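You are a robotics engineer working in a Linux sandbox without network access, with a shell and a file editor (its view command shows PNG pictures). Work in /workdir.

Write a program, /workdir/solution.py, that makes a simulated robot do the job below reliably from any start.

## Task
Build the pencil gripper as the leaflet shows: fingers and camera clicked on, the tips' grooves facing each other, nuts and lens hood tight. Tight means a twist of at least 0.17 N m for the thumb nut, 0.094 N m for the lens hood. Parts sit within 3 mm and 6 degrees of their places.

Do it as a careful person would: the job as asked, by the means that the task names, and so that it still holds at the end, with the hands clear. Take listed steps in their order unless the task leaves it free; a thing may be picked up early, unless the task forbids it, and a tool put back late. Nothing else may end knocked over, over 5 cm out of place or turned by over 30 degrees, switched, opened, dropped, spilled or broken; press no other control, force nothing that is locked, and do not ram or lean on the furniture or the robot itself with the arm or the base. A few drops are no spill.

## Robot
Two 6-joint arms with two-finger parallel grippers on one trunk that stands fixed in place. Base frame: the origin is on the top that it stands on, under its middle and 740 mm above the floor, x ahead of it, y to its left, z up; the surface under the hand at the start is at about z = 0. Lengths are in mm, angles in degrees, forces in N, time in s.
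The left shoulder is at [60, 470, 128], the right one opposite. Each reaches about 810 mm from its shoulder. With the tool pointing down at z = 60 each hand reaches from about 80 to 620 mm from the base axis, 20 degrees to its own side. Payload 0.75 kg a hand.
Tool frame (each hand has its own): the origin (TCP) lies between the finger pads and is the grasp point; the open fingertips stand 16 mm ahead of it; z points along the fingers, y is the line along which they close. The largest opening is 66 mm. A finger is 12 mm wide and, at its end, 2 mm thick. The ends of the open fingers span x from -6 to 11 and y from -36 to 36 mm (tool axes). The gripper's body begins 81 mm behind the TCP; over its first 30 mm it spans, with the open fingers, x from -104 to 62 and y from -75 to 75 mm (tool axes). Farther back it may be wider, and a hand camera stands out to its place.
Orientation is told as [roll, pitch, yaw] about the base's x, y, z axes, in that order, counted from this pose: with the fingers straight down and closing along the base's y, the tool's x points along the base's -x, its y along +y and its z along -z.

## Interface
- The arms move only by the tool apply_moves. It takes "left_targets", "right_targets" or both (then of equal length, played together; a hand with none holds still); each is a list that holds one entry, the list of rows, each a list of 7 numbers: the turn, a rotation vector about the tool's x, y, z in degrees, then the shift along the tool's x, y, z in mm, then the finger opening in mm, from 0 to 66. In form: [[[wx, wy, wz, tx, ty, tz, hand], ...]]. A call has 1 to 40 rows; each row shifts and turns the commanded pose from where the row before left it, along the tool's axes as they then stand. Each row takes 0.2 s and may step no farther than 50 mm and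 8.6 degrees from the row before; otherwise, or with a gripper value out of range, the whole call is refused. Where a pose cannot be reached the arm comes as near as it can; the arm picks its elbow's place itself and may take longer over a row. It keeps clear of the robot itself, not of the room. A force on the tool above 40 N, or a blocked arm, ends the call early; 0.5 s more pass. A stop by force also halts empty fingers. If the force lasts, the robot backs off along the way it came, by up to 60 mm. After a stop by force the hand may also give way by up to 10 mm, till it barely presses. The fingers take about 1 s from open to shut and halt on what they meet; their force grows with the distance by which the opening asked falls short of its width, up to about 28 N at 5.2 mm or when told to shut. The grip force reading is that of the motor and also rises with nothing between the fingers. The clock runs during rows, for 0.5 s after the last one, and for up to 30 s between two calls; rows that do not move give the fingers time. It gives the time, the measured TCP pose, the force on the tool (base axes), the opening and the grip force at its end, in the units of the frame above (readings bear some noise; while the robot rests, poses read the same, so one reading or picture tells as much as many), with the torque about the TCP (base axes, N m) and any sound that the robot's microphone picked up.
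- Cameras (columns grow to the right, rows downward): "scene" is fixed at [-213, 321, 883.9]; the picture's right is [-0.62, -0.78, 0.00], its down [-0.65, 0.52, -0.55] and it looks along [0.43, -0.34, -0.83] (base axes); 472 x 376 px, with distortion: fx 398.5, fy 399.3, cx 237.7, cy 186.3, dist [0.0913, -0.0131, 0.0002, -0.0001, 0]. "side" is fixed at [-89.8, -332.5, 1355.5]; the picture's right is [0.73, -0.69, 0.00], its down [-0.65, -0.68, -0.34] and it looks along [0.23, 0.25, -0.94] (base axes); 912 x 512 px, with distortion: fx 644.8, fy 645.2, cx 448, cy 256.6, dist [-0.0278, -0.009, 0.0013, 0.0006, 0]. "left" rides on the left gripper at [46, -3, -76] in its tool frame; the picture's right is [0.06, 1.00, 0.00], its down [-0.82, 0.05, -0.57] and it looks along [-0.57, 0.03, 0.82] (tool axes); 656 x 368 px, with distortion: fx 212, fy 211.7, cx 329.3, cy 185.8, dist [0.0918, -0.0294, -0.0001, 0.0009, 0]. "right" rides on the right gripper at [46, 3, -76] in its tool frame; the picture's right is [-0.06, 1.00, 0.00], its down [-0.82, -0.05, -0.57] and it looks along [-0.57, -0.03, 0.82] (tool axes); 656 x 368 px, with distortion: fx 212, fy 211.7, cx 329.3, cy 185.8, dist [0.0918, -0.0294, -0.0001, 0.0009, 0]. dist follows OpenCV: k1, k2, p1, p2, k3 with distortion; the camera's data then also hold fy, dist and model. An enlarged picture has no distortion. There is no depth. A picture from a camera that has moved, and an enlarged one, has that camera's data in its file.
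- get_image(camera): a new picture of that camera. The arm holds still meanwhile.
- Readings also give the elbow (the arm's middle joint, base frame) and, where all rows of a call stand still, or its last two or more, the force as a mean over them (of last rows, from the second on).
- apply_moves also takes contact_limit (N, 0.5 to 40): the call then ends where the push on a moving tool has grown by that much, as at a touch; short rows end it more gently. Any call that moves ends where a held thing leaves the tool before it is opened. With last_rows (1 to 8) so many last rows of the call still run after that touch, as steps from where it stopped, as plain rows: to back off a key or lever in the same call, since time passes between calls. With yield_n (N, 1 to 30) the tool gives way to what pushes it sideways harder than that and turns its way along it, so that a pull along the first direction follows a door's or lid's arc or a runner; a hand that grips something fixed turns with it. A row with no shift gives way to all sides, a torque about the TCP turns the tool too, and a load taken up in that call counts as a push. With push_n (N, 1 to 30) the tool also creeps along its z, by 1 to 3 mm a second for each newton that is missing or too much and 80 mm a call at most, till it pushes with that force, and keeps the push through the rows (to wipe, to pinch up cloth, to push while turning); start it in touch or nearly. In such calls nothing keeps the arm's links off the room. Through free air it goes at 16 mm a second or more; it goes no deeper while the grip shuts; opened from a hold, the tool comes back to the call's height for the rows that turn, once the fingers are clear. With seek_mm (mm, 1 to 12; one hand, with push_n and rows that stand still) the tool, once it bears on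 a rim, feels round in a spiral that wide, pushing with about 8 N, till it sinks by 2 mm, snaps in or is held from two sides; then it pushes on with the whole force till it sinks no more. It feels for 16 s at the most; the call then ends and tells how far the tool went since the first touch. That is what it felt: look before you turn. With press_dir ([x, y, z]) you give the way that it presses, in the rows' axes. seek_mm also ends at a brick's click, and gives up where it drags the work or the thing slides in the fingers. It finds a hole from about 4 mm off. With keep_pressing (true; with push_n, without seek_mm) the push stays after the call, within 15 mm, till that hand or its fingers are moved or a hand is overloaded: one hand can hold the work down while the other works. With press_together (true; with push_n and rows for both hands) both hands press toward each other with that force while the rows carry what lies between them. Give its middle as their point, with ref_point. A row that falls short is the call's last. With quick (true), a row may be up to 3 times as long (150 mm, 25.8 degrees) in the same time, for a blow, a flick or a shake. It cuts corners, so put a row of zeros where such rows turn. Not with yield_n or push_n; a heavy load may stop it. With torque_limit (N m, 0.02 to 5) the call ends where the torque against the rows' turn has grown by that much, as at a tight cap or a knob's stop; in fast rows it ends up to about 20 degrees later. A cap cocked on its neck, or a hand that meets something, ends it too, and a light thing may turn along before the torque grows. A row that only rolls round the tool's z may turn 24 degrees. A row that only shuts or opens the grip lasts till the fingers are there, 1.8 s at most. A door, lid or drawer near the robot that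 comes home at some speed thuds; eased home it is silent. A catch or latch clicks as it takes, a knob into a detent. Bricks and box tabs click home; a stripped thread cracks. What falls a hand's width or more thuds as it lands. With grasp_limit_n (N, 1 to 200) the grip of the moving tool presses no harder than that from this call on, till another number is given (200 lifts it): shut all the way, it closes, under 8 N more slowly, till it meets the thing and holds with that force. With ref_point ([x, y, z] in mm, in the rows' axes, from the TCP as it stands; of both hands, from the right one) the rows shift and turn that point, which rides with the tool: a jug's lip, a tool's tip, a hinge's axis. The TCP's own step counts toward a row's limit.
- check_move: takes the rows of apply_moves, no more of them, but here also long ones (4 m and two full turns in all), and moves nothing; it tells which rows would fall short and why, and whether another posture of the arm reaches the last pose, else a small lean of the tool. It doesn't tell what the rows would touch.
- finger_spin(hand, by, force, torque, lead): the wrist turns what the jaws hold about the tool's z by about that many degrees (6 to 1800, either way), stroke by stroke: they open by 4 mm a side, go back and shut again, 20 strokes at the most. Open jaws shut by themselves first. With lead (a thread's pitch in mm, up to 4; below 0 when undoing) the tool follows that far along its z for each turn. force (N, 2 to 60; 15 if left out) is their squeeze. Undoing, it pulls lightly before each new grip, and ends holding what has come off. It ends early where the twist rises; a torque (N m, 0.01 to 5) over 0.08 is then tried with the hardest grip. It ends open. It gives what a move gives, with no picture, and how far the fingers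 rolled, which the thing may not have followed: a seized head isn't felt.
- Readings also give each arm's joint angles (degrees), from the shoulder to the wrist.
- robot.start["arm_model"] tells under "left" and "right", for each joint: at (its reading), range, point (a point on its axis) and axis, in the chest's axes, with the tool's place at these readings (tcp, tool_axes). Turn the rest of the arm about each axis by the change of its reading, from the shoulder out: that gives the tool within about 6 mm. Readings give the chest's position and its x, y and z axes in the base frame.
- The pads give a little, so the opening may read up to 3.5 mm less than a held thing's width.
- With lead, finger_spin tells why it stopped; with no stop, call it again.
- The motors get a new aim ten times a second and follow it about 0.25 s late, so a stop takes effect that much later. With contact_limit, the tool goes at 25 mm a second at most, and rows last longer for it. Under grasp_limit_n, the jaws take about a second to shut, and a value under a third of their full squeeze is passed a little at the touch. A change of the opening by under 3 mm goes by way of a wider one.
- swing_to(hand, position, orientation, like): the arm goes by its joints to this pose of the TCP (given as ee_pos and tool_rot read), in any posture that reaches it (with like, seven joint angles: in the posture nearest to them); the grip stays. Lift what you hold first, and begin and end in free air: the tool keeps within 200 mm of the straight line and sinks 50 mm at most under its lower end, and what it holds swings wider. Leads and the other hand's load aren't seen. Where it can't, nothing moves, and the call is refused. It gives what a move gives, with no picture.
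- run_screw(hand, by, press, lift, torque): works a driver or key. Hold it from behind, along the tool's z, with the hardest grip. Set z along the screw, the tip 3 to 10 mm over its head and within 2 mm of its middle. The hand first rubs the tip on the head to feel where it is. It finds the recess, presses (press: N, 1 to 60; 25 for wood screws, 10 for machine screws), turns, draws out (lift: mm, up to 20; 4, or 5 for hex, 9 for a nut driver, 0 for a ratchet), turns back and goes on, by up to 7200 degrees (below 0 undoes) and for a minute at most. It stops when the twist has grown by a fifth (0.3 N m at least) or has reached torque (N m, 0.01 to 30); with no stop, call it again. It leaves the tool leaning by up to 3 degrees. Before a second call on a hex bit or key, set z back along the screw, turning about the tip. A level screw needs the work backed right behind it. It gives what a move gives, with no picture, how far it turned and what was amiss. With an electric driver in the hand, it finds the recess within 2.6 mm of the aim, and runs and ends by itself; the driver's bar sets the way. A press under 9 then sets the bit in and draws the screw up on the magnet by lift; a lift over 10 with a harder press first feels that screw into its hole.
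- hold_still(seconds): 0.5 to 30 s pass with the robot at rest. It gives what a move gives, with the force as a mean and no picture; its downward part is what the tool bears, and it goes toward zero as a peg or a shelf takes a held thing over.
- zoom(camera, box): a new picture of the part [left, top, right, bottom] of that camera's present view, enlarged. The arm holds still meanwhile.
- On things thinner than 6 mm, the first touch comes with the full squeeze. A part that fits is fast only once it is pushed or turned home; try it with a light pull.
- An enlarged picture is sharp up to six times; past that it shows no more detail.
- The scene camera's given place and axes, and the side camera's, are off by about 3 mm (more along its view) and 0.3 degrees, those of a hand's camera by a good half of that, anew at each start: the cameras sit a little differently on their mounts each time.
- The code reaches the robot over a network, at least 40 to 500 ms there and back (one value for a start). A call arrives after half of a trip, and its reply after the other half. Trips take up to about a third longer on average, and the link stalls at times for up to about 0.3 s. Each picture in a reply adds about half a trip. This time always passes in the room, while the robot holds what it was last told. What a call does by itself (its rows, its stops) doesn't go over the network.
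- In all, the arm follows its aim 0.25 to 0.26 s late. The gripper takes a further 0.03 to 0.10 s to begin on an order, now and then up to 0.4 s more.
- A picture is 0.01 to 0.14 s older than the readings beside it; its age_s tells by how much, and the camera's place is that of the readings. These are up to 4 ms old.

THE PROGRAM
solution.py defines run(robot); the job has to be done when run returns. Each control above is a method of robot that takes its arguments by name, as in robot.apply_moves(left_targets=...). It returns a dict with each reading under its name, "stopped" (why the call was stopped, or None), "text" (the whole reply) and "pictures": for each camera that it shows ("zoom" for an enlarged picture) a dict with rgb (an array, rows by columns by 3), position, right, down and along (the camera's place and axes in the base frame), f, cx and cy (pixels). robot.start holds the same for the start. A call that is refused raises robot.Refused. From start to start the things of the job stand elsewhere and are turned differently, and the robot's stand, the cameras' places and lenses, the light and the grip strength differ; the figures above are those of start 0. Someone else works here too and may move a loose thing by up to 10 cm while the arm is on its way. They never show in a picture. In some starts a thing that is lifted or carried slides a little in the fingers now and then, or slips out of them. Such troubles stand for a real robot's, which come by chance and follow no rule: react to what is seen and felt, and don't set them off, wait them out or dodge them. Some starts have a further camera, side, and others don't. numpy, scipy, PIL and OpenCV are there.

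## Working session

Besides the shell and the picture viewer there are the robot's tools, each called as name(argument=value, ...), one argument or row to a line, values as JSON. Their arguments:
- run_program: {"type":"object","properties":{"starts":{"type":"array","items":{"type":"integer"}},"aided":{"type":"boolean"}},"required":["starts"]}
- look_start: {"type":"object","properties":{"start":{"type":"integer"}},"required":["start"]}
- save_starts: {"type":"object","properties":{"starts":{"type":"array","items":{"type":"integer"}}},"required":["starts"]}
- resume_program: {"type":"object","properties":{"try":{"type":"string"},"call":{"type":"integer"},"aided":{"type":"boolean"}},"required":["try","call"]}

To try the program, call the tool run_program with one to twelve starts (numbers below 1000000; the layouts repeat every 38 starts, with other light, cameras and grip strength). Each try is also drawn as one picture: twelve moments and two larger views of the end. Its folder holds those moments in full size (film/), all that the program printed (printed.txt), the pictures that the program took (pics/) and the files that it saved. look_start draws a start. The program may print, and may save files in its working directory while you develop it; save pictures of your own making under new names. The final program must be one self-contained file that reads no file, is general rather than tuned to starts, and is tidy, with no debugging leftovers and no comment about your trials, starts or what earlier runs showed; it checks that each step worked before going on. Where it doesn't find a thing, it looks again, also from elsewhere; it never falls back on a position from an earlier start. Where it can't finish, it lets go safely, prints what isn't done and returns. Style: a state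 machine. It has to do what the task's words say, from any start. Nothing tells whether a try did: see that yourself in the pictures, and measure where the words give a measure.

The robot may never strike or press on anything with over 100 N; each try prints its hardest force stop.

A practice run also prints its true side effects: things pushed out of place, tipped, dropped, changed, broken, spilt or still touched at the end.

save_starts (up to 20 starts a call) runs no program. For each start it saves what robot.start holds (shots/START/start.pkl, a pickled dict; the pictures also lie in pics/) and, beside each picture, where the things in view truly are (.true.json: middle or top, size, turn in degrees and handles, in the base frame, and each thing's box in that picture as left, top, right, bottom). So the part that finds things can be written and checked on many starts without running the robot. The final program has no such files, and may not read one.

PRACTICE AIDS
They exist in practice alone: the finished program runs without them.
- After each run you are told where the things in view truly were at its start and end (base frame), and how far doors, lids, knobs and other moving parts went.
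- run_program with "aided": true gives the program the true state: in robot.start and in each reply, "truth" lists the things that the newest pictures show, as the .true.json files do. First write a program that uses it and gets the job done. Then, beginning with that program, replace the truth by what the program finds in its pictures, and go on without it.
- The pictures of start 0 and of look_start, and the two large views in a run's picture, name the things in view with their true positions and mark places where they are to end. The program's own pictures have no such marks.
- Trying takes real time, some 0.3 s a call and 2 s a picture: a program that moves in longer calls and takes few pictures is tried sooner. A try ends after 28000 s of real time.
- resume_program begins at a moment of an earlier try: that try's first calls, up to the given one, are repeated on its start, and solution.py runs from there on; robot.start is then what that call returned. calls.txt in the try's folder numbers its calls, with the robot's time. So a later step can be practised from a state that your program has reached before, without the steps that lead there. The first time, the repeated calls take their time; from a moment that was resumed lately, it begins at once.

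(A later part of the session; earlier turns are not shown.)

View /workdir/runs/031_start32/film.png

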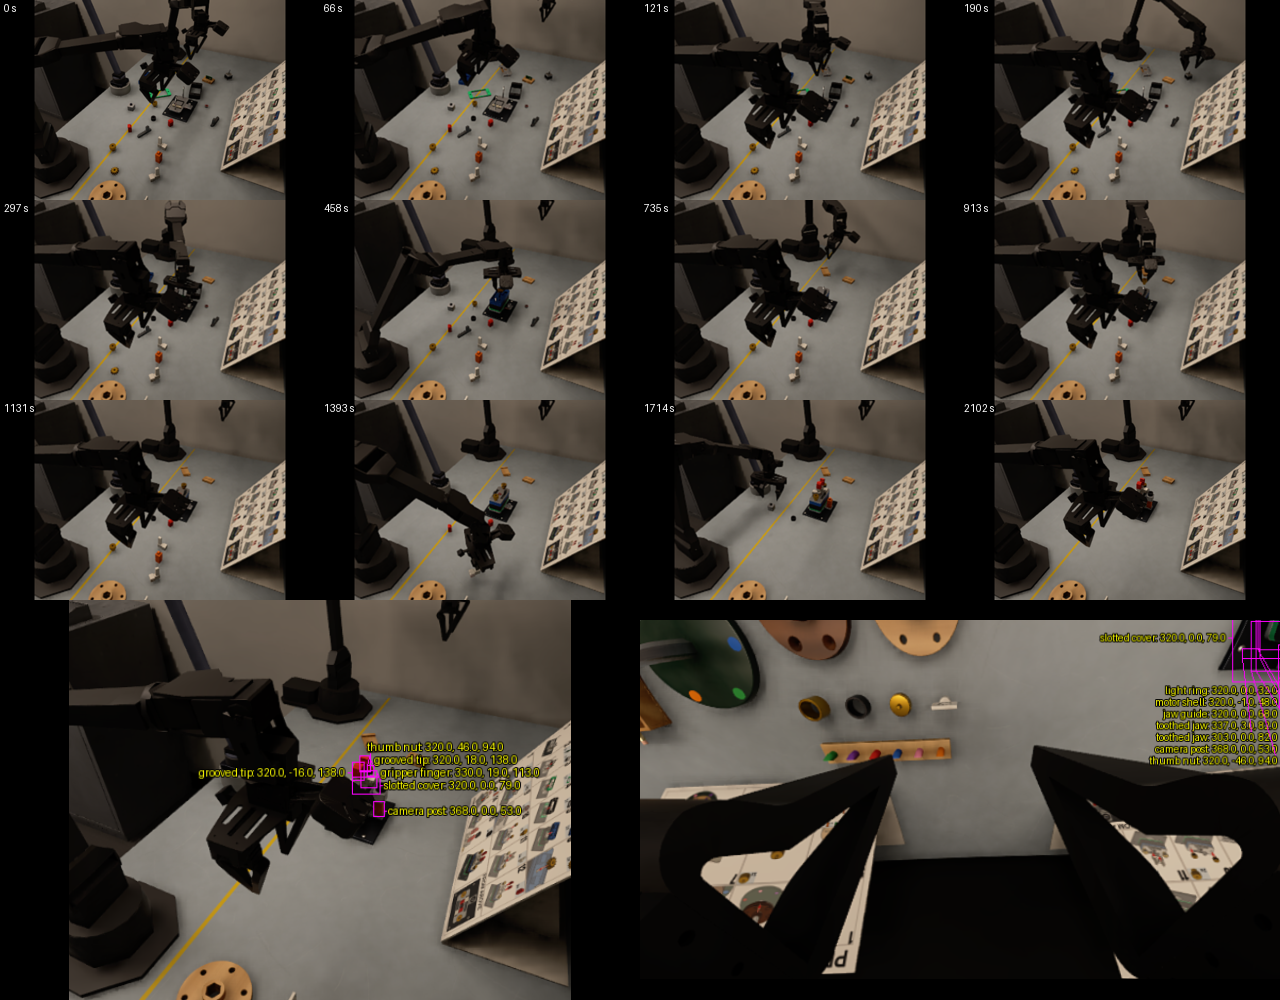

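```bash
cd /workdir; ls dev; wc -l dev/p_*.py
```

```text
an_reach.py
an_reach2.py
anf.py
anf2.py
anlag.py
anq.py
anst.py
armfit.py
armfit2.py
ba.py
build.py
cstat.py
e3.py
ed.py
fake.py
fing.py
fixp.py
gba.pkl
gba.py
gba2.pkl
gba_old.pkl
init_fit.py
lagbias.py
layouts
ld.py
leaf_00.png
leaf_01.png
leaf_10.png
leaf_11.png
leaf_20.png
leaf_21.png
leaflet.png
lib0.py
loose.py
m.py
mdl.py
mkviews.py
mont.py
mont2.py
near.py
old_job.txt
ortho.py
ov.py
p_arm.py
p_find.py
p_frames.py
p_geom.py
p_job.py
p_parts.py
p_plan.py
p_sight.py
par_base.pkl
par_bearing.pkl
par_board.pkl
par_camera.pkl
par_cover.pkl
par_finger.pkl
par_guide.pkl
par_hood.pkl
par_jaw.pkl
par_motor.pkl
par_nut.pkl
par_pinion.pkl
par_post.pkl
par_ring.pkl
par_shell.pkl
par_tip.pkl
pixo.py
reachB.pkl
reinit.py
rel.pkl
replay.py
show.py
st.py
stitch.py
sv.py
tfind.py
tjob.py
tmiss.py
top.py
tplan.py
tr.py
u.py
views.pkl
vis.py
x_debug.py
x_drop.py
x_e1.py
x_e2.py
x_grip.py
x_grip2.py
x_ik.py
x_ik2.py
x_plan.py
x_reach.py
x_reach2.py
x_rec.py
x_steps.py
x_t1.py
x_t2.py
   288 dev/p_arm.py
   267 dev/p_find.py
    66 dev/p_frames.py
   408 dev/p_geom.py
   701 dev/p_job.py
   188 dev/p_parts.py
   295 dev/p_plan.py
   279 dev/p_sight.py
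  2492 total
```

```bash
cd /workdir/dev; cat p_job.py
```

```text
from p_plan import *

# ---------------------------------------------------------------- the job

PATIENCE, DOUBTS = 12, 3
ROWS, COLUMNS = (300, 420, 180, 540, 60), (-400, -230, -60, 60, 230, 400)
PITCH_RADIUS, PRESSES = 12.0, (5, 8, 11, 14, 17)
SEATED = spread([0.7, 0.7, 1.5], [1.0, 1.0, 1.5])
ASTRAY = [(SAME, spread([3, 3, 6], [5, 5, 10])), (SAME, spread([5, 5, 15], [12, 12, 10]))]


class Job:
    """The state machine. Each state is a method that returns the next one."""

    def __init__(self, robot):
        self.cell = Cell(robot)
        self.base, self.mounted, self.errand = None, {}, None
        self.begin_step()

    def run(self):
        state = self.survey
        while state is not None:
            try:
                state = state()
            except (Trouble, self.cell.link.robot.Refused) as trouble:
                state = self.recover(trouble)

    # ---- what is known

    def begin_step(self):
        self.troubles, self.failures, self.shunned, self.refuted = 0, 0, [], []
        self.lost, self.last_seen, self.clicks = None, np.array([ROWS[0], 0.0]), self.cell.link.clicks
        self.fastened = self.on_thread = self.suspect = False

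    def remaining(self):
        return [step for step in STEPS if step not in self.mounted]

    @property
    def step(self):
        return self.remaining()[0]

    def needed(self, kind):
        return 1 if kind is BASE else sum(step.kind is kind for step in self.remaining())

    def loose(self, kind):
        return [thing for thing in self.cell.lying() if thing.kind is kind]

    def lacking(self, kind):
        return len(self.loose(kind)) < self.needed(kind)

    def wanted(self):
        """The kind that has to be found before the job goes on, if any."""
        return next((kind for kind in (BASE, self.lost, self.step.kind) if kind and self.lacking(kind)), None)

    def unsure(self):
        return [kind for kind in KINDS if sum(thing.score > SURE for thing in self.loose(kind)) < self.needed(kind)]

    def forget(self, part):
        self.lost, self.last_seen = part.kind, part.middle()[:2]
        self.refuted.append((part.kind, self.last_seen))
        self.cell.things.remove(part)
        part.held = False

    def was_refuted(self, kind, place):
        return sum(other is kind and norm(old - place[:2]) < 15 for other, old in self.refuted) >= DOUBTS

    def prune(self):
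        """Keeps the best sightings of each kind, but no poor one that was refuted or lies on the leaflet.
        What lies far from the base is likely to belong to other work."""
        def credit(thing):
            distance = min((norm(thing.middle() - base.middle()) for base in self.loose(BASE)), default=0)
            return thing.score - max(0, distance - 460) / 300

        for kind in KINDS:
            things = sorted(self.loose(kind), key=credit, reverse=True)
            kept = [thing for thing in things if credit(thing) > SURE or credit(thing) > FOUND and (thing.propped or not (
                self.cell.ground.walled(thing.middle()) or self.was_refuted(kind, thing.middle())))]
            self.cell.things = [thing for thing in self.cell.things if thing not in things or thing in kept[:self.needed(kind)]]

    def seat(self):
        """Where the part of this step belongs, going by how the parts that take it have come to sit."""
        step = self.step
        seat = step.seat
        if step.on is not None:
            mouth = at(*step.lead[:2], step.entry)
            found = self.mounted[STEPS[step.on]].local @ inv(STEPS[step.on].seat) @ seat @ mouth
            seat = at(*found[:2, 3], seat[2, 3] + step.entry, yaw_of(seat if step.kind is PINION else found)) @ inv(mouth)
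        if step.kind is JAW:
            pinion = next(part for part in self.mounted.values() if part.kind is PINION).local
            seat = seat @ at(x=(inv(seat) @ pinion)[0, 3] - PITCH_RADIUS * wrap(yaw_of(pinion), 30) * DEG)
        return self.base.pose() @ seat

    def place(self):
        """Where the errand's part is to end."""
        return (self.seat() if self.errand.spot is None else self.errand.spot) @ self.errand.put.turn

    def target(self, height):
        """The tool's pose that has the held part this high over its place."""
        return raised(self.place(), height) @ inv(self.errand.part.local)

    def height(self):
        lead = self.step.lead
        return carry(self.errand.part.pose(), lead)[2] - carry(self.place(), lead)[2]

    def plan(self, parts, hold=None):
        """Makes the best errand for one of the parts the present one: to its seat if it is its turn, else out of the way."""
        options = []
        for risk, unknown in enumerate(UNKNOWN_HEIGHTS):
            for part in parts:
                planner = Planner(self.cell, self.shunned, unknown, part, hold)
                errand = planner.to_seat(self.step, self.seat(), 10 * self.suspect) if part.kind is self.step.kind else planner.out_of_the_way()
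                options += [(errand.cost - 20 * part.propped + 5 * risk, errand)] if errand else []
            if any(errand.cost < DEAR for _, errand in options):
                break
        if options:
            self.errand = min(options, key=lambda option: option[0])[1]
        return bool(options)

    def neighbours(self, parts):
        """The loose parts that may be in the fingers' way to these, the nearest first."""
        points = np.concatenate([carry(part.pose(), lattice(part.kind.low, part.kind.high, 8)) for part in parts])
        gaps = {thing: cdist(thing.corners()[:, :2], points[:, :2]).min()
                for thing in self.cell.lying() if thing not in parts and thing is not self.base and not thing.resting}
        return sorted((thing for thing in gaps if gaps[thing] < 45), key=gaps.get)

    # ---- getting about

    def travel(self, arm, T, opening=None, room=0.0):
        """Takes the hand through free air to the pose, or as near as the arm's length allows. What it holds is carried low."""
        goal = joints_near(arm, T)
        if goal is None:
            raise Trouble('a pose is out of reach')
        points, gap, slope = [hand_points(arm.width), hand_points(arm.width if opening is None else opening)], 18, 0.2
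        for load in (thing for thing in self.cell.things if thing.held and thing.parent is arm.tool):
            points.append(carry(load.local, lattice(load.kind.low, load.kind.high, 8)))
            gap, slope = 14 + 0.12 * load.kind.radius, 0.8
        legs = route(arm, goal, terrain_of(self.cell), np.concatenate(points), gap + room, slope)
        if not (arm.glide(legs, 28, opening=opening, rest=2) if legs else arm.play([], opening, rest=3)):
            raise Trouble('a move was stopped')
        arm.resync()

    def rise(self, arm, height):
        if not arm.glide([[arm.joints] + upright_leg(arm, arm.pose(), height)], 8):
            raise Trouble('the way up was stopped')

    def park(self, *arms):
        for arm in arms:
            home = at(380, -440 * arm.sign, 285) @ DOWN
            if norm(arm.pose()[:3, 3] - home[:3, 3]) > 30:
                self.travel(arm, home)

    def clear_for(self, arm):
        self.park(*(other for other in self.cell.arms if other is not arm))

    def watch(self, arm, spot, distance, **how):
        """Brings the arm's camera over the spot, if it can."""
        T = viewpoint(arm, np.array(spot), distance, terrain_of(self.cell), **how)
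        if T is not None:
            self.clear_for(arm)
            self.travel(arm, T, WIDEST)
        return T is not None

    def nearest_arm(self, spot):
        return self.cell.arms[int(spot[1] < 0)]

    # ---- finding the parts

    def survey(self):
        """Both hands pass over their sides of the table."""
        cell, views = self.cell, []
        for arm in cell.arms:
            arm.eye.see_fingers()
            self.travel(arm, raised(arm.pose(), max(0, 285 - arm.pose()[2, 3])))
        for arm in cell.arms:
            for x in ROWS:
                if self.watch(arm, (x, -230 * arm.sign, 0), 380, lowest=275):
                    views.append((arm, arm.joints, arm.eye.panorama()))
                    see_again(arm.eye, views[-1][2])
                    scan(arm.eye, views[-1][2], self.unsure())
        self.prune()
        for arm, joints, picture in views:
            cell.ground.mark(arm.eye, picture, arm.pose_at(joints) @ arm.camera.local @ picture.turn)
        self.prune()
        return self.choose

    def search(self):
        """Looks for what is needed next, however it lies: where it was last seen, on the base, and then all over the table."""
        kind, (x, y) = self.wanted(), self.last_seen
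        spots = [(x, y), *(base.middle()[:2] for base in self.loose(BASE)), (x - 110, y), (x + 110, y)]
        spots += sorted(itertools.product((0, *ROWS, 620), COLUMNS), key=lambda spot: norm((spot - self.last_seen) * (1, 0.4)))
        for x, y in spots:
            arm = self.nearest_arm((x, y))
            if self.watch(arm, (x, -arm.sign * np.clip(abs(y), 60, 400), 0), 380, lowest=275):
                picture = arm.eye.panorama()
                moved = [thing for thing in see_again(arm.eye, picture) if thing is not self.base]
                for thing in moved:
                    thing.score = min(thing.score, CLEAR)
                tipped = [kind, *(thing.kind for thing in moved)]
                scan(arm.eye, picture, [each for each in KINDS if each in tipped or self.lacking(each)], tipped)
                self.prune()
                camera = arm.eye.place(picture)
                self.cell.ground.mark(arm.eye, picture, camera)
                if self.base and kind in self.unsure():
                    self.look_closer(arm, picture, kind)
                    self.cell.ground.mark(arm.eye, picture, camera)
                if not self.lacking(kind):
                    return self.choose
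        self.troubles, self.refuted, self.lost = self.troubles + PATIENCE // 2, [], None
        raise Trouble(f'the {kind.name} was not found')

    def look_closer(self, arm, picture, kind):
        """Studies the doubtful sightings of the part, and the places where it may be lying on other things."""
        doubtful = [thing for thing in self.loose(kind) if thing.score <= SURE and arm.eye.in_view(picture, thing) > 0]
        self.cell.things = [thing for thing in self.cell.things if thing not in doubtful]
        terrain = terrain_of(self.cell, unknown=0)
        guesses = [(thing.score, thing.pose()) for thing in doubtful]
        guesses += [(each.score, each.T) for each in propped_guesses(arm.eye, picture, kind, terrain)]
        for _, T in sorted(guesses, key=lambda guess: -guess[0]):
            middle = carry(T, kind.centre)
            if (kind in self.unsure() and norm(middle - self.base.middle()) < 520 and not self.was_refuted(kind, middle)
                    and self.watch(arm, middle, 210) and not study(arm.eye, kind, T, terrain)):
                self.refuted += [(kind, middle[:2])] * DOUBTS
        self.prune()

    def calibrate(self):
        """Each hand looks at the base from two sides, which shows how its arm's readings err."""
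        base = self.loose(BASE)[0]
        guesses = [(at(yaw=180), on_table(base.pose(), 5, 3))]
        for arm in self.cell.arms[::-1]:
            for yaw, distance in ((0, 240), (90 * arm.sign, 200)):
                if self.watch(arm, carry(base.pose(), (0, 0, 40)), distance, yaw=yaw):
                    picture = arm.eye.aim(base.corners(), 20)
                    if not arm.eye.see(picture, base, fit=arm.eye.refit(picture, base, guesses)):
                        self.forget(base)
                        raise Trouble('the base is not where it seemed to be')
        self.base = base
        return self.choose

    # ---- taking a part

    def choose(self):
        self.errand = None
        if not self.remaining() or self.troubles > PATIENCE:
            return self.finish
        if self.base is None and not self.lacking(BASE):
            return self.calibrate
        if self.wanted():
            return self.search
        if self.suspect:
            return self.inspect
        parts = self.loose(self.step.kind)
        if self.plan(parts) and self.errand.cost < 1.5 * DEAR or any(self.plan([thing]) for thing in self.neighbours(parts)) or self.errand:
            return self.approach
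        for part in parts:
            self.forget(part)
        self.troubles += 2
        raise Trouble(f'no way was found to take the {self.step.kind.name} to its seat')

    def approach(self):
        """Looks at the part from close by, till the hand is over the place where it is best taken."""
        for _ in range(6):
            arm, part, aim = self.errand.arm, self.errand.part, self.errand.grasp_pose()
            self.clear_for(arm)
            self.shunned.append((arm, aim))
            self.travel(arm, raised(aim, 45), WIDEST)
            self.shunned.pop()
            if not confirm(arm.eye, part):
                self.forget(part)
                raise Trouble(f'the {part.kind.name} is not where it was')
            if not self.plan([part]):
                break
            if self.errand.arm is arm and nearness(aim, self.errand.grasp_pose()) > 0.4:
                if arm.reaches(self.errand.grasp_pose(), self.errand.take.opening):
                    return self.grasp
                self.shunned += [(arm, self.errand.grasp_pose())] * 2
                self.plan([part])
        self.shunned.append((arm, aim))
        raise Trouble(f'the hand does not get to the {part.kind.name}')

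    def grasp(self):
        errand = self.errand
        arm, part, tool = errand.arm, errand.part, errand.grasp_pose()
        along_pads = unit(np.cross(tool[:3, 1], np.cross((0, 0, 1), tool[:3, 1])))
        down = upright_leg(arm, pose(-5 * along_pads) @ tool, 45, along_pads)[::-1]
        if not (arm.glide([[arm.joints, down[0]]], 8, opening=errand.take.opening, rest=3) and arm.glide([down], 8)):
            raise Trouble(f'the way down to the {part.kind.name} was stopped')
        arm.settle(tool, carry(tool, (0, 0, 16)), (1.0, 1.0, 1.2, 2, 2, 2), tries=6)
        arm.grip(0)
        if not self.grip_fits():
            self.shunned.append((arm, tool))
            raise Trouble(f'the grip on the {part.kind.name} is not as wide as it should be')
        self.cell.take_up(part, arm, errand.take.turn, errand.hold.tool)
        if part.propped and part.kind is self.step.kind and self.has_entered():
            return self.insert
        self.rise(arm, 22)
        return self.review

    def has_entered(self):
        """Whether the held part is already on its way into its seat, and at the first try; if so the errand ends there."""
        step, errand = self.step, self.errand
        turn = min(step.kind.turns, key=lambda turn: norm(twist_between(self.seat() @ turn, errand.part.pose())[3:]))
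        off = twist_between(self.seat() @ turn, errand.part.pose())
        if step.kind.threaded or self.failures or norm(off[:2]) > 4 or off[2] > step.entry - 3 or norm(off[3:]) > 15 * DEG:
< truncated lines 304-388 >
...nd.shape.corners())[:, 2].min() + 2, carry(tool, hand_points(WIDEST))[:, 2].min() - 3)
        for place in free_places(terrain, part.kind.radius + 25):
            low = at(*place, depth) @ tool
            if strain(arm, low) < 1 and terrain.clearance(carry(low, hand_points(WIDEST)), 12) > 0:
                self.travel(arm, raised(low, part.kind.radius + 15), room=part.kind.radius)
                arm.move(low, 4, free=False, contact_limit=9)
                break
        arm.grip(arm.width + 16)
        self.forget(part)
        self.refuted = []
        self.rise(arm, 45)
        return self.choose

    # ---- mounting it

    def align(self):
        arm, step = self.errand.arm, self.step
        tolerance = (step.play, step.play, 2.5, 1.0, 1.0, 0.45 if step.kind.radius > 30 else 1.0)
        if not arm.move(self.target(step.entry + 6), 5):
            raise Trouble('a move was stopped')
        for attempt in range(4):
            goal = self.target(step.entry - 0.5)
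            if not arm.settle(goal, carry(goal @ self.errand.part.local, step.lead), tolerance, 5.5) and attempt:
                break
            self.sight_seat(12)
            if self.has_slid():
                return self.rethink
        arm.dip(self.height() - step.entry + 3)
        if self.height() > step.entry - 1:
            arm.dip(3)
        return self.insert

    def lower(self, height):
        self.errand.arm.move(self.target(height), 4, rest=3, free=False)

    def insert(self):
        """Lowers the part till it bears; where it catches on the way, it is wiggled."""
        step, stalls = self.step, 0
        while self.height() > step.bears + (2.5 if stalls else 1.2):
            before = self.height()
            self.lower(max(before - 8, step.bears - 4 - 2 * stalls))
            if before - self.height() < 0.4:
                stalls += 1
                if stalls > 3:
                    raise Trouble(f'the {step.kind.name} does not go in')
                self.wiggle(1.0 + stalls)
        return self.press

    def wiggle(self, radius):
        """Circles the command while the part bears lightly on what stops it."""
        arm, centre = self.errand.arm, self.target(self.height() - 3)
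        angles = np.linspace(0, 4 * np.pi, 17)
        path = [arm.joints_for(pose(radius * np.sin(t / 4) * np.array([np.cos(t), np.sin(t), 0])) @ centre) for t in angles]
        arm.follow([q for q in path if q is not None] or [arm.joints], rest=3, free=False)

    def caught(self):
        """Whether the part's catch, or that of the part under it, has been heard to take, and not to let go since."""
        step = self.step
        return self.cell.link.clicks >= self.clicks + step.clicks or not (step.clicks or step.on and STEPS[step.on].clicks)

    def press(self):
        """Presses the part home, and one that clicks harder and harder till it does."""
        step = self.step
        for depth in PRESSES:
            self.lower(self.height() - depth)
            self.fastened = step.clicks and self.caught()
            if self.height() < -3.2 and not self.fastened:
                raise Trouble(f'the {step.kind.name} has gone down beside its seat')
            if self.caught():
                return self.start_thread if step.kind.threaded else self.centre if step.kind in SLIDING else self.release
        raise Trouble(f'the {step.kind.name} does not click')

    def centre(self):
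        """Pressing may have moved the jaws along their guide; the held part leads them back to the middle."""
        arm, part = self.errand.arm, self.errand.part
        start = (inv(self.base.pose()) @ part.pose())[0, 3]
        goal = about(self.base.pose(), at(x=self.step.seat[0, 3] - start, z=-1.5)) @ arm.pose()
        arm.settle(goal, part.middle(), (0.9, 0.9, 2.5, 2, 2, 2), tries=5, free=False)
        moved = ((inv(self.base.pose()) @ part.pose())[0, 3] - start) * self.step.seat[0, 0]
        for step, other in self.mounted.items():
            other.local = other.local @ (at(x=moved) if step.kind in SLIDING else at(yaw=-moved / PITCH_RADIUS / DEG * (step.kind is PINION)))
        return self.release if self.caught() else self.secure

    def secure(self):
        """Presses the held part till a catch that was heard to let go has taken again."""
        arm = self.errand.arm
        for depth in PRESSES:
            if not self.caught():
                arm.move(raised(arm.pose(), -depth), 4, rest=3, free=False)
        return self.release

    def screwing_pose(self):
        """The tool on the thread's axis, turned as it is now."""
        arm = self.errand.arm
        return at(*self.seat()[:3, 3], yaw_of(arm.pose() @ DOWN)) @ at(z=self.step.kind.grips[0][2] + 12) @ DOWN

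    def roll_range(self):
        """From where to where the last joint may turn with the open fingers clear, in the sense that tightens."""
        arm, terrain, tool = self.errand.arm, terrain_of(self.cell), self.screwing_pose()
        here, points = arm.joints[5], hand_points(self.errand.hold.width + 8)
        for margin in (4, 1):
            ends = []
            for way in (-arm.sign, arm.sign):
                angle = here
                while abs(angle + 5 * way) < 160 and terrain.clearance(carry(tool @ at(yaw=arm.sign * (angle + 5 * way - here)), points), margin) > -1:
                    angle += 5 * way
                ends.append(angle)
            if abs(ends[1] - ends[0]) >= 45:
                break
        return ends

    def regrip(self, angle):
        """Opens, turns back to this angle, makes up for any drift of the hand, and shuts again."""
        arm, width = self.errand.arm, self.errand.hold.width
        arm.bear(False)
        arm.play([], width + 8, rest=3)
        arm.roll(angle, 22)
        goal = self.screwing_pose()
        if arm.settle(goal, carry(goal, (0, 0, 12)), (1.1, 1.1, 2.0, 2, 2, 10), tries=5):
            arm.grip(width + 8)
        if (abs(arm.miss(goal, carry(goal, (0, 0, 12)))[:3]) > (3, 3, 6)).any():
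            raise Trouble(f'the hand does not come to rest round the {self.step.kind.name}')
        arm.play([], 0, rest=3)
        if arm.width < width - 4.5:
            raise Trouble(f'the fingers missed the {self.step.kind.name}')
        arm.bear(True)

    def start_thread(self):
        arm = self.errand.arm
        self.strokes, self.idle_twists, self.turned = self.roll_range(), [], 0.0
        arm.dip(2)
        arm.roll(self.strokes[1], 10, torque_limit=0.08)
        if not self.holding():
            raise Trouble(f'the {self.step.kind.name} has left the hand')
        arm.grip(self.errand.hold.width + 8)
        self.leave_in_seat()
        self.on_thread = True
        return self.run_down

    def run_down(self):
        """Turns the part stroke by stroke till the twist rises."""
        arm, (first, last) = self.errand.arm, self.strokes
        while self.turned < 12 * 360:
            self.regrip(first)
            self.turned += max(abs(last - first), 20)
            if not arm.roll(last, 10, torque_limit=0.08):
                return self.tighten
            self.idle_twists.append(arm.twist)
        self.on_thread = False
        raise Trouble(f'the {self.step.kind.name} does not come tight')

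    def tighten(self):
        """Turns on in small steps till the twist is well over what is asked, or as high as the fingers can give."""
        arm, (first, last), tight = self.errand.arm, self.strokes, self.step.kind.tight
        friction, stroke = np.clip(np.median(self.idle_twists or [0.05]), 0, 0.15), min(75, abs(last - first))
        for _ in range(4):
            self.regrip(first)
            twists = [0.0, 0.0]
            for angle in np.linspace(first, first + arm.sign * stroke, int(stroke / 3) + 2)[1:]:
                arm.roll(angle, 4)
                twists.append(arm.twist - friction)
                self.fastened = np.mean(twists[-3:]) > 1.2 * tight + 0.035
                if self.fastened:
                    return self.secure
            if np.mean(twists[-5:]) < 0.4 * tight:
                return self.run_down
        self.fastened = np.mean(twists[-5:]) > tight
        if not self.fastened:
            raise Trouble(f'the fingers slip on the {self.step.kind.name}')
        return self.secure

    def leave_in_seat(self):
        self.errand.part.put_down(self.base, inv(self.base.pose()) @ self.seat(), SEATED + self.step.free)

    def release(self):
        """Eases the push and lets go without a pull."""
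        self.errand.arm.dip(0)
        self.errand.arm.play([], self.errand.put.opening, rest=3)
        self.leave_in_seat()
        self.rise(self.errand.arm, 45)
        return self.verify

    # ---- checking it

    def examine(self, arm, step, part, yaws):
        """Looks at a part on the base, from here (None) or with the hand turned so, till it shows in its seat.
        Tells whether it does; None if it doesn't show at all."""
        expected, astray = part.local if self.sits(step, part) else step.seat, None
        for yaw in yaws:
            part.put(self.base, expected, SEATED + step.free)
            if yaw is None or self.watch(arm, part.middle(), 190, yaw=yaw, oblique=20):
                picture = arm.eye.aim(part.corners(), 20)
                arm.eye.see(picture, self.base, 0.5)
                fit = arm.eye.refit(picture, part, [], ASTRAY)
                proved = proof(picture, part.shape().placed(fit.T), arm.eye.screen(picture, [part])) > PROVED
                if proved and arm.eye.see(picture, part, 0.5, fit) and part.local[2, 3] > step.seat[2, 3] - 4:
                    if self.sits(step, part):
                        self.bed_down(step, part)
                        return True
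                    astray = part.local
        part.put(self.base, *((expected, SEATED + step.free) if astray is None else (astray, spread(2, 3))))
        return None if astray is None else False

    def sits(self, step, part):
        return (abs(twist_between(step.seat, part.local)) < step.slack * (1 + 0.05 * self.troubles)).all()

    def unseat(self, part, shown):
        """Makes a loose part of one that is not fast in its seat."""
        if shown is None:
            self.forget(part)
        else:
            part.put_down(None, part.pose(), spread(2, 3), propped=True)
            part.score = SURE

    def verify(self):
        arm, part, step = self.errand.arm, self.errand.part, self.step
        self.travel(arm, arm.pose(), WIDEST)
        seated = self.examine(arm, step, part, (None, 0, 70 * arm.sign))
        self.fastened = self.fastened and self.caught()
        if self.fastened or seated and not step.fastens and self.caught():
            self.mounted[step] = part
            self.begin_step()
            return self.choose
        if self.on_thread and seated is not None and self.troubles <= PATIENCE:
            self.troubles += 1
            return self.return_to_thread
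        self.on_thread = False
        self.unseat(part, seated)
        self.errand = None
        raise Trouble(f'the {step.kind.name} is not fast in its seat')

    def bed_down(self, step, part):
        """A part in its seat lies at the seat's height, and a plate lies level."""
        level = at(*part.local[:2, 3], step.seat[2, 3], yaw_of(part.local))
        sureness = np.diag(np.r_[0, 0, 1 / 0.25, np.ones(2) * (step.kind in PLATES) / (0.2 * DEG), 0] ** 2)
        self.cell.estimate.learn(self.base, part, level, sureness, np.zeros(6), 0)

    def inspect(self):
        """After a part would not go in, looks whether what lies open to view of the loosely mounted parts still sits right."""
        self.suspect, terrain = False, terrain_of(self.cell)
        for step, part in list(self.mounted.items())[::-1]:
            if not step.fastens and (terrain.gaps(part.corners(), 1) > -1.5).mean() > 0.25:
                arm = self.nearest_arm(part.middle())
                if self.examine(arm, step, part, (0, 70 * arm.sign)) is False:
                    del self.mounted[step]
                    self.unseat(part, False)
                    break
        return self.choose

    # ---- trouble and the end

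    def recover(self, trouble):
        print(trouble)
        self.troubles += 1
        if self.troubles > PATIENCE + 4:
            return self.let_go
        return self.choose if self.errand is None else self.back_off

    def back_off(self):
        """Lifts the hand clear. With the part still in it, it tries again, or by way of the table; else the part is looked for."""
        errand = self.errand
        arm, part = errand.arm, errand.part
        at_seat = errand.spot is None and errand.put is not None and self.near_base(part)
        if part.held and not self.fastened and self.holding():
            self.failures += 1
            self.rise(arm, np.clip(self.step.hover - self.height(), 10, 90) if at_seat else 15)
            if self.troubles > PATIENCE or self.failures % 4 == 0 or not self.grip_fits():
                return self.lay_aside
            if self.failures % 4 == 3 and at_seat:
                self.suspect = True
                self.shunned.append((arm, self.target(0)))
                return self.rethink
            return self.review
        if part.held and at_seat:
            self.suspect = not self.fastened
            self.leave_in_seat()
        elif part.parent is not self.base and part in self.cell.things:
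            self.forget(part)
        arm.grip(max(arm.opening or arm.width + 6, errand.hold.width + 5))
        self.rise(arm, 45)
        return self.verify if part.parent is self.base and part in self.cell.things and self.troubles <= PATIENCE else self.choose

    def near_base(self, part):
        return norm((part.middle() - self.base.middle())[:2]) < 100

    def return_to_thread(self):
        """Brings the open hand down round the part on its thread again."""
        arm = self.errand.arm
        tool = self.seat() @ self.errand.put.turn @ self.errand.hold.tool
        self.travel(arm, raised(tool, 45), self.errand.hold.width + 8)
        arm.move(self.screwing_pose(), 5)
        return self.run_down

    def finish(self):
        self.park(*self.cell.arms)
        return self.report

    def let_go(self):
        """The last resort: opens the hands and draws them up, as far as the robot will."""
        for arm in self.cell.arms:
            with contextlib.suppress(Trouble, self.cell.link.robot.Refused):
                arm.grip(arm.width + 12)
                self.rise(arm, 60)
        return self.report

    def report(self):
        left = [step.kind.name for step in self.remaining()]
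        if self.cell.link.clicks < sum(step.clicks for step in self.mounted):
            left.append('a part that was heard to come out of its catch')
        print('not mounted: ' + ', '.join(left) if left else 'the gripper is built')


def run(robot):
    Job(robot).run()
```

```bash
cd /workdir/dev; sed -n 300,392p p_job.py
```

```text
        step, errand = self.step, self.errand
        turn = min(step.kind.turns, key=lambda turn: norm(twist_between(self.seat() @ turn, errand.part.pose())[3:]))
        off = twist_between(self.seat() @ turn, errand.part.pose())
        if step.kind.threaded or self.failures or norm(off[:2]) > 4 or off[2] > step.entry - 3 or norm(off[3:]) > 15 * DEG:
            return False
        errand.spot, errand.put = None, Stance(0, turn, errand.take.opening)
        return True

    def holding(self):
        self.errand.arm.grip(0)
        return self.errand.arm.width > 1.5

    def grip_fits(self):
        """Whether the fingers are as far apart as the hold asks; the pads give a little."""
        return -4.5 < self.errand.arm.width - self.errand.hold.width < 1.5

    def sight(self, margin, swings=()):
        """Looks at the held part, which may have slid between the pads, or swung by one of these angles."""
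        eye, part = self.errand.arm.eye, self.errand.part
        picture = eye.aim(part.corners(), margin)
        part.loosen(in_hand(part, 0.15, 0.4))
        if eye.strays(picture, part) > 2:
            part.loosen(in_hand(part, 4, 10))
        swings = [(about(inv(part.local) @ PADS, pitched(angle)), in_hand(part, 8, 25)) for angle in swings]
        if not eye.see(picture, part, fit=eye.refit(picture, part, [(SAME, in_hand(part, 4, 10))], swings)):
            raise Trouble(f'the {part.kind.name} is not seen in the hand')
        return picture

    def sight_seat(self, margin, first=False):
        """Looks at the held part and at what takes it, which may have slid or turned before the first look."""
        eye, picture = self.errand.arm.eye, self.sight(margin)
        steps = [step for step in STEPS if step in self.mounted and step.kind in PLATES][-1:]
        steps += [step for index, step in enumerate(STEPS) if index == self.step.on or self.step.kind is JAW and step.kind is PINION]
        eye.see(picture, self.base, 0.5)
        for step in dict.fromkeys(steps):
            part = self.mounted[step]
            part.loosen(first * step.free)
            eye.see(picture, part, 0.5, eye.refit(picture, part, [], [(SAME, 3 * step.free)] if first and step.free.any() else []))

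    def has_slid(self):
        slid = twist_between(self.errand.hold.tool, inv(self.errand.part.local))
        return norm(slid[:3]) > 3 or norm(slid[3:]) > 4 * DEG

    def review(self):
        self.sight(15, (0, 60, -60, 120, -120, 180))
        return self.rethink if self.has_slid() else self.carry

    def rethink(self):
        """Plans anew with the part as it now sits in the hand."""
        part = self.errand.part
        return self.carry if self.plan([part], Hold(inv(part.local), self.errand.hold.width, 0)) else self.lay_aside

    def carry(self):
        """Brings the part over its place. It hides a tenon under it, so one that can slide is looked at from aside first."""
        errand, step = self.errand, self.step
        if errand.put is None:
            return self.lay_aside
        if errand.spot is not None:
            self.travel(errand.arm, self.target(20))
            self.sight(15)
            return self.rethink if self.has_slid() else self.set_down
        hidden = step.kind in SLIDING and STEPS[step.on].kind in SLIDING
        if hidden:
            above = self.target(step.hover + 15)
            self.travel(errand.arm, pose(-28 * unit(above[:3, 0] * (1, 1, 0))) @ above)
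            self.sight_seat(28, first=True)
        if not self.has_slid():
            self.travel(errand.arm, self.target(step.hover))
            self.sight_seat(45, first=not hidden)
        return self.rethink if self.has_slid() else self.align

    def set_down(self):
        errand = self.errand
        arm, part = errand.arm, errand.part
        if not (arm.move(self.target(3), 6) and arm.move(self.target(-2), 3, rest=3, free=False)):
            raise Trouble('the way down to the table was stopped')
        shift = part.middle() - carry(self.place(), part.kind.centre)
        arm.grip(errand.put.opening)
        part.put_down(None, at(*shift[:2]) @ self.place(), on_table(self.place(), 1.5, 3))
        self.rise(arm, 45)
        return self.choose

    def lay_aside(self):
        """Lowers a part whose pose in the hand is unknown or of no use onto a free place, leaning so that it
        rather comes to lie upright, and lets it lie as it will."""
        arm, part, terrain = self.errand.arm, self.errand.part, terrain_of(self.cell)
        roll = max((0, 35, -35), key=lambda roll: (DOWN[:3, :3] @ rot((roll * DEG, 0, 0)) @ part.local[:3, 2])[2] - abs(roll) / 90)
        tool = DOWN @ pose(turn=rot((roll * DEG, 0, 0)))
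        depth = -min(carry(tool @ part.local, part.kind.shape.corners())[:, 2].min() + 2, carry(tool, hand_points(WIDEST))[:, 2].min() - 3)
        for place in free_places(terrain, part.kind.radius + 25):
            low = at(*place, depth) @ tool
            if strain(arm, low) < 1 and terrain.clearance(carry(low, hand_points(WIDEST)), 12) > 0:
                self.travel(arm, raised(low, part.kind.radius + 15), room=part.kind.radius)
```

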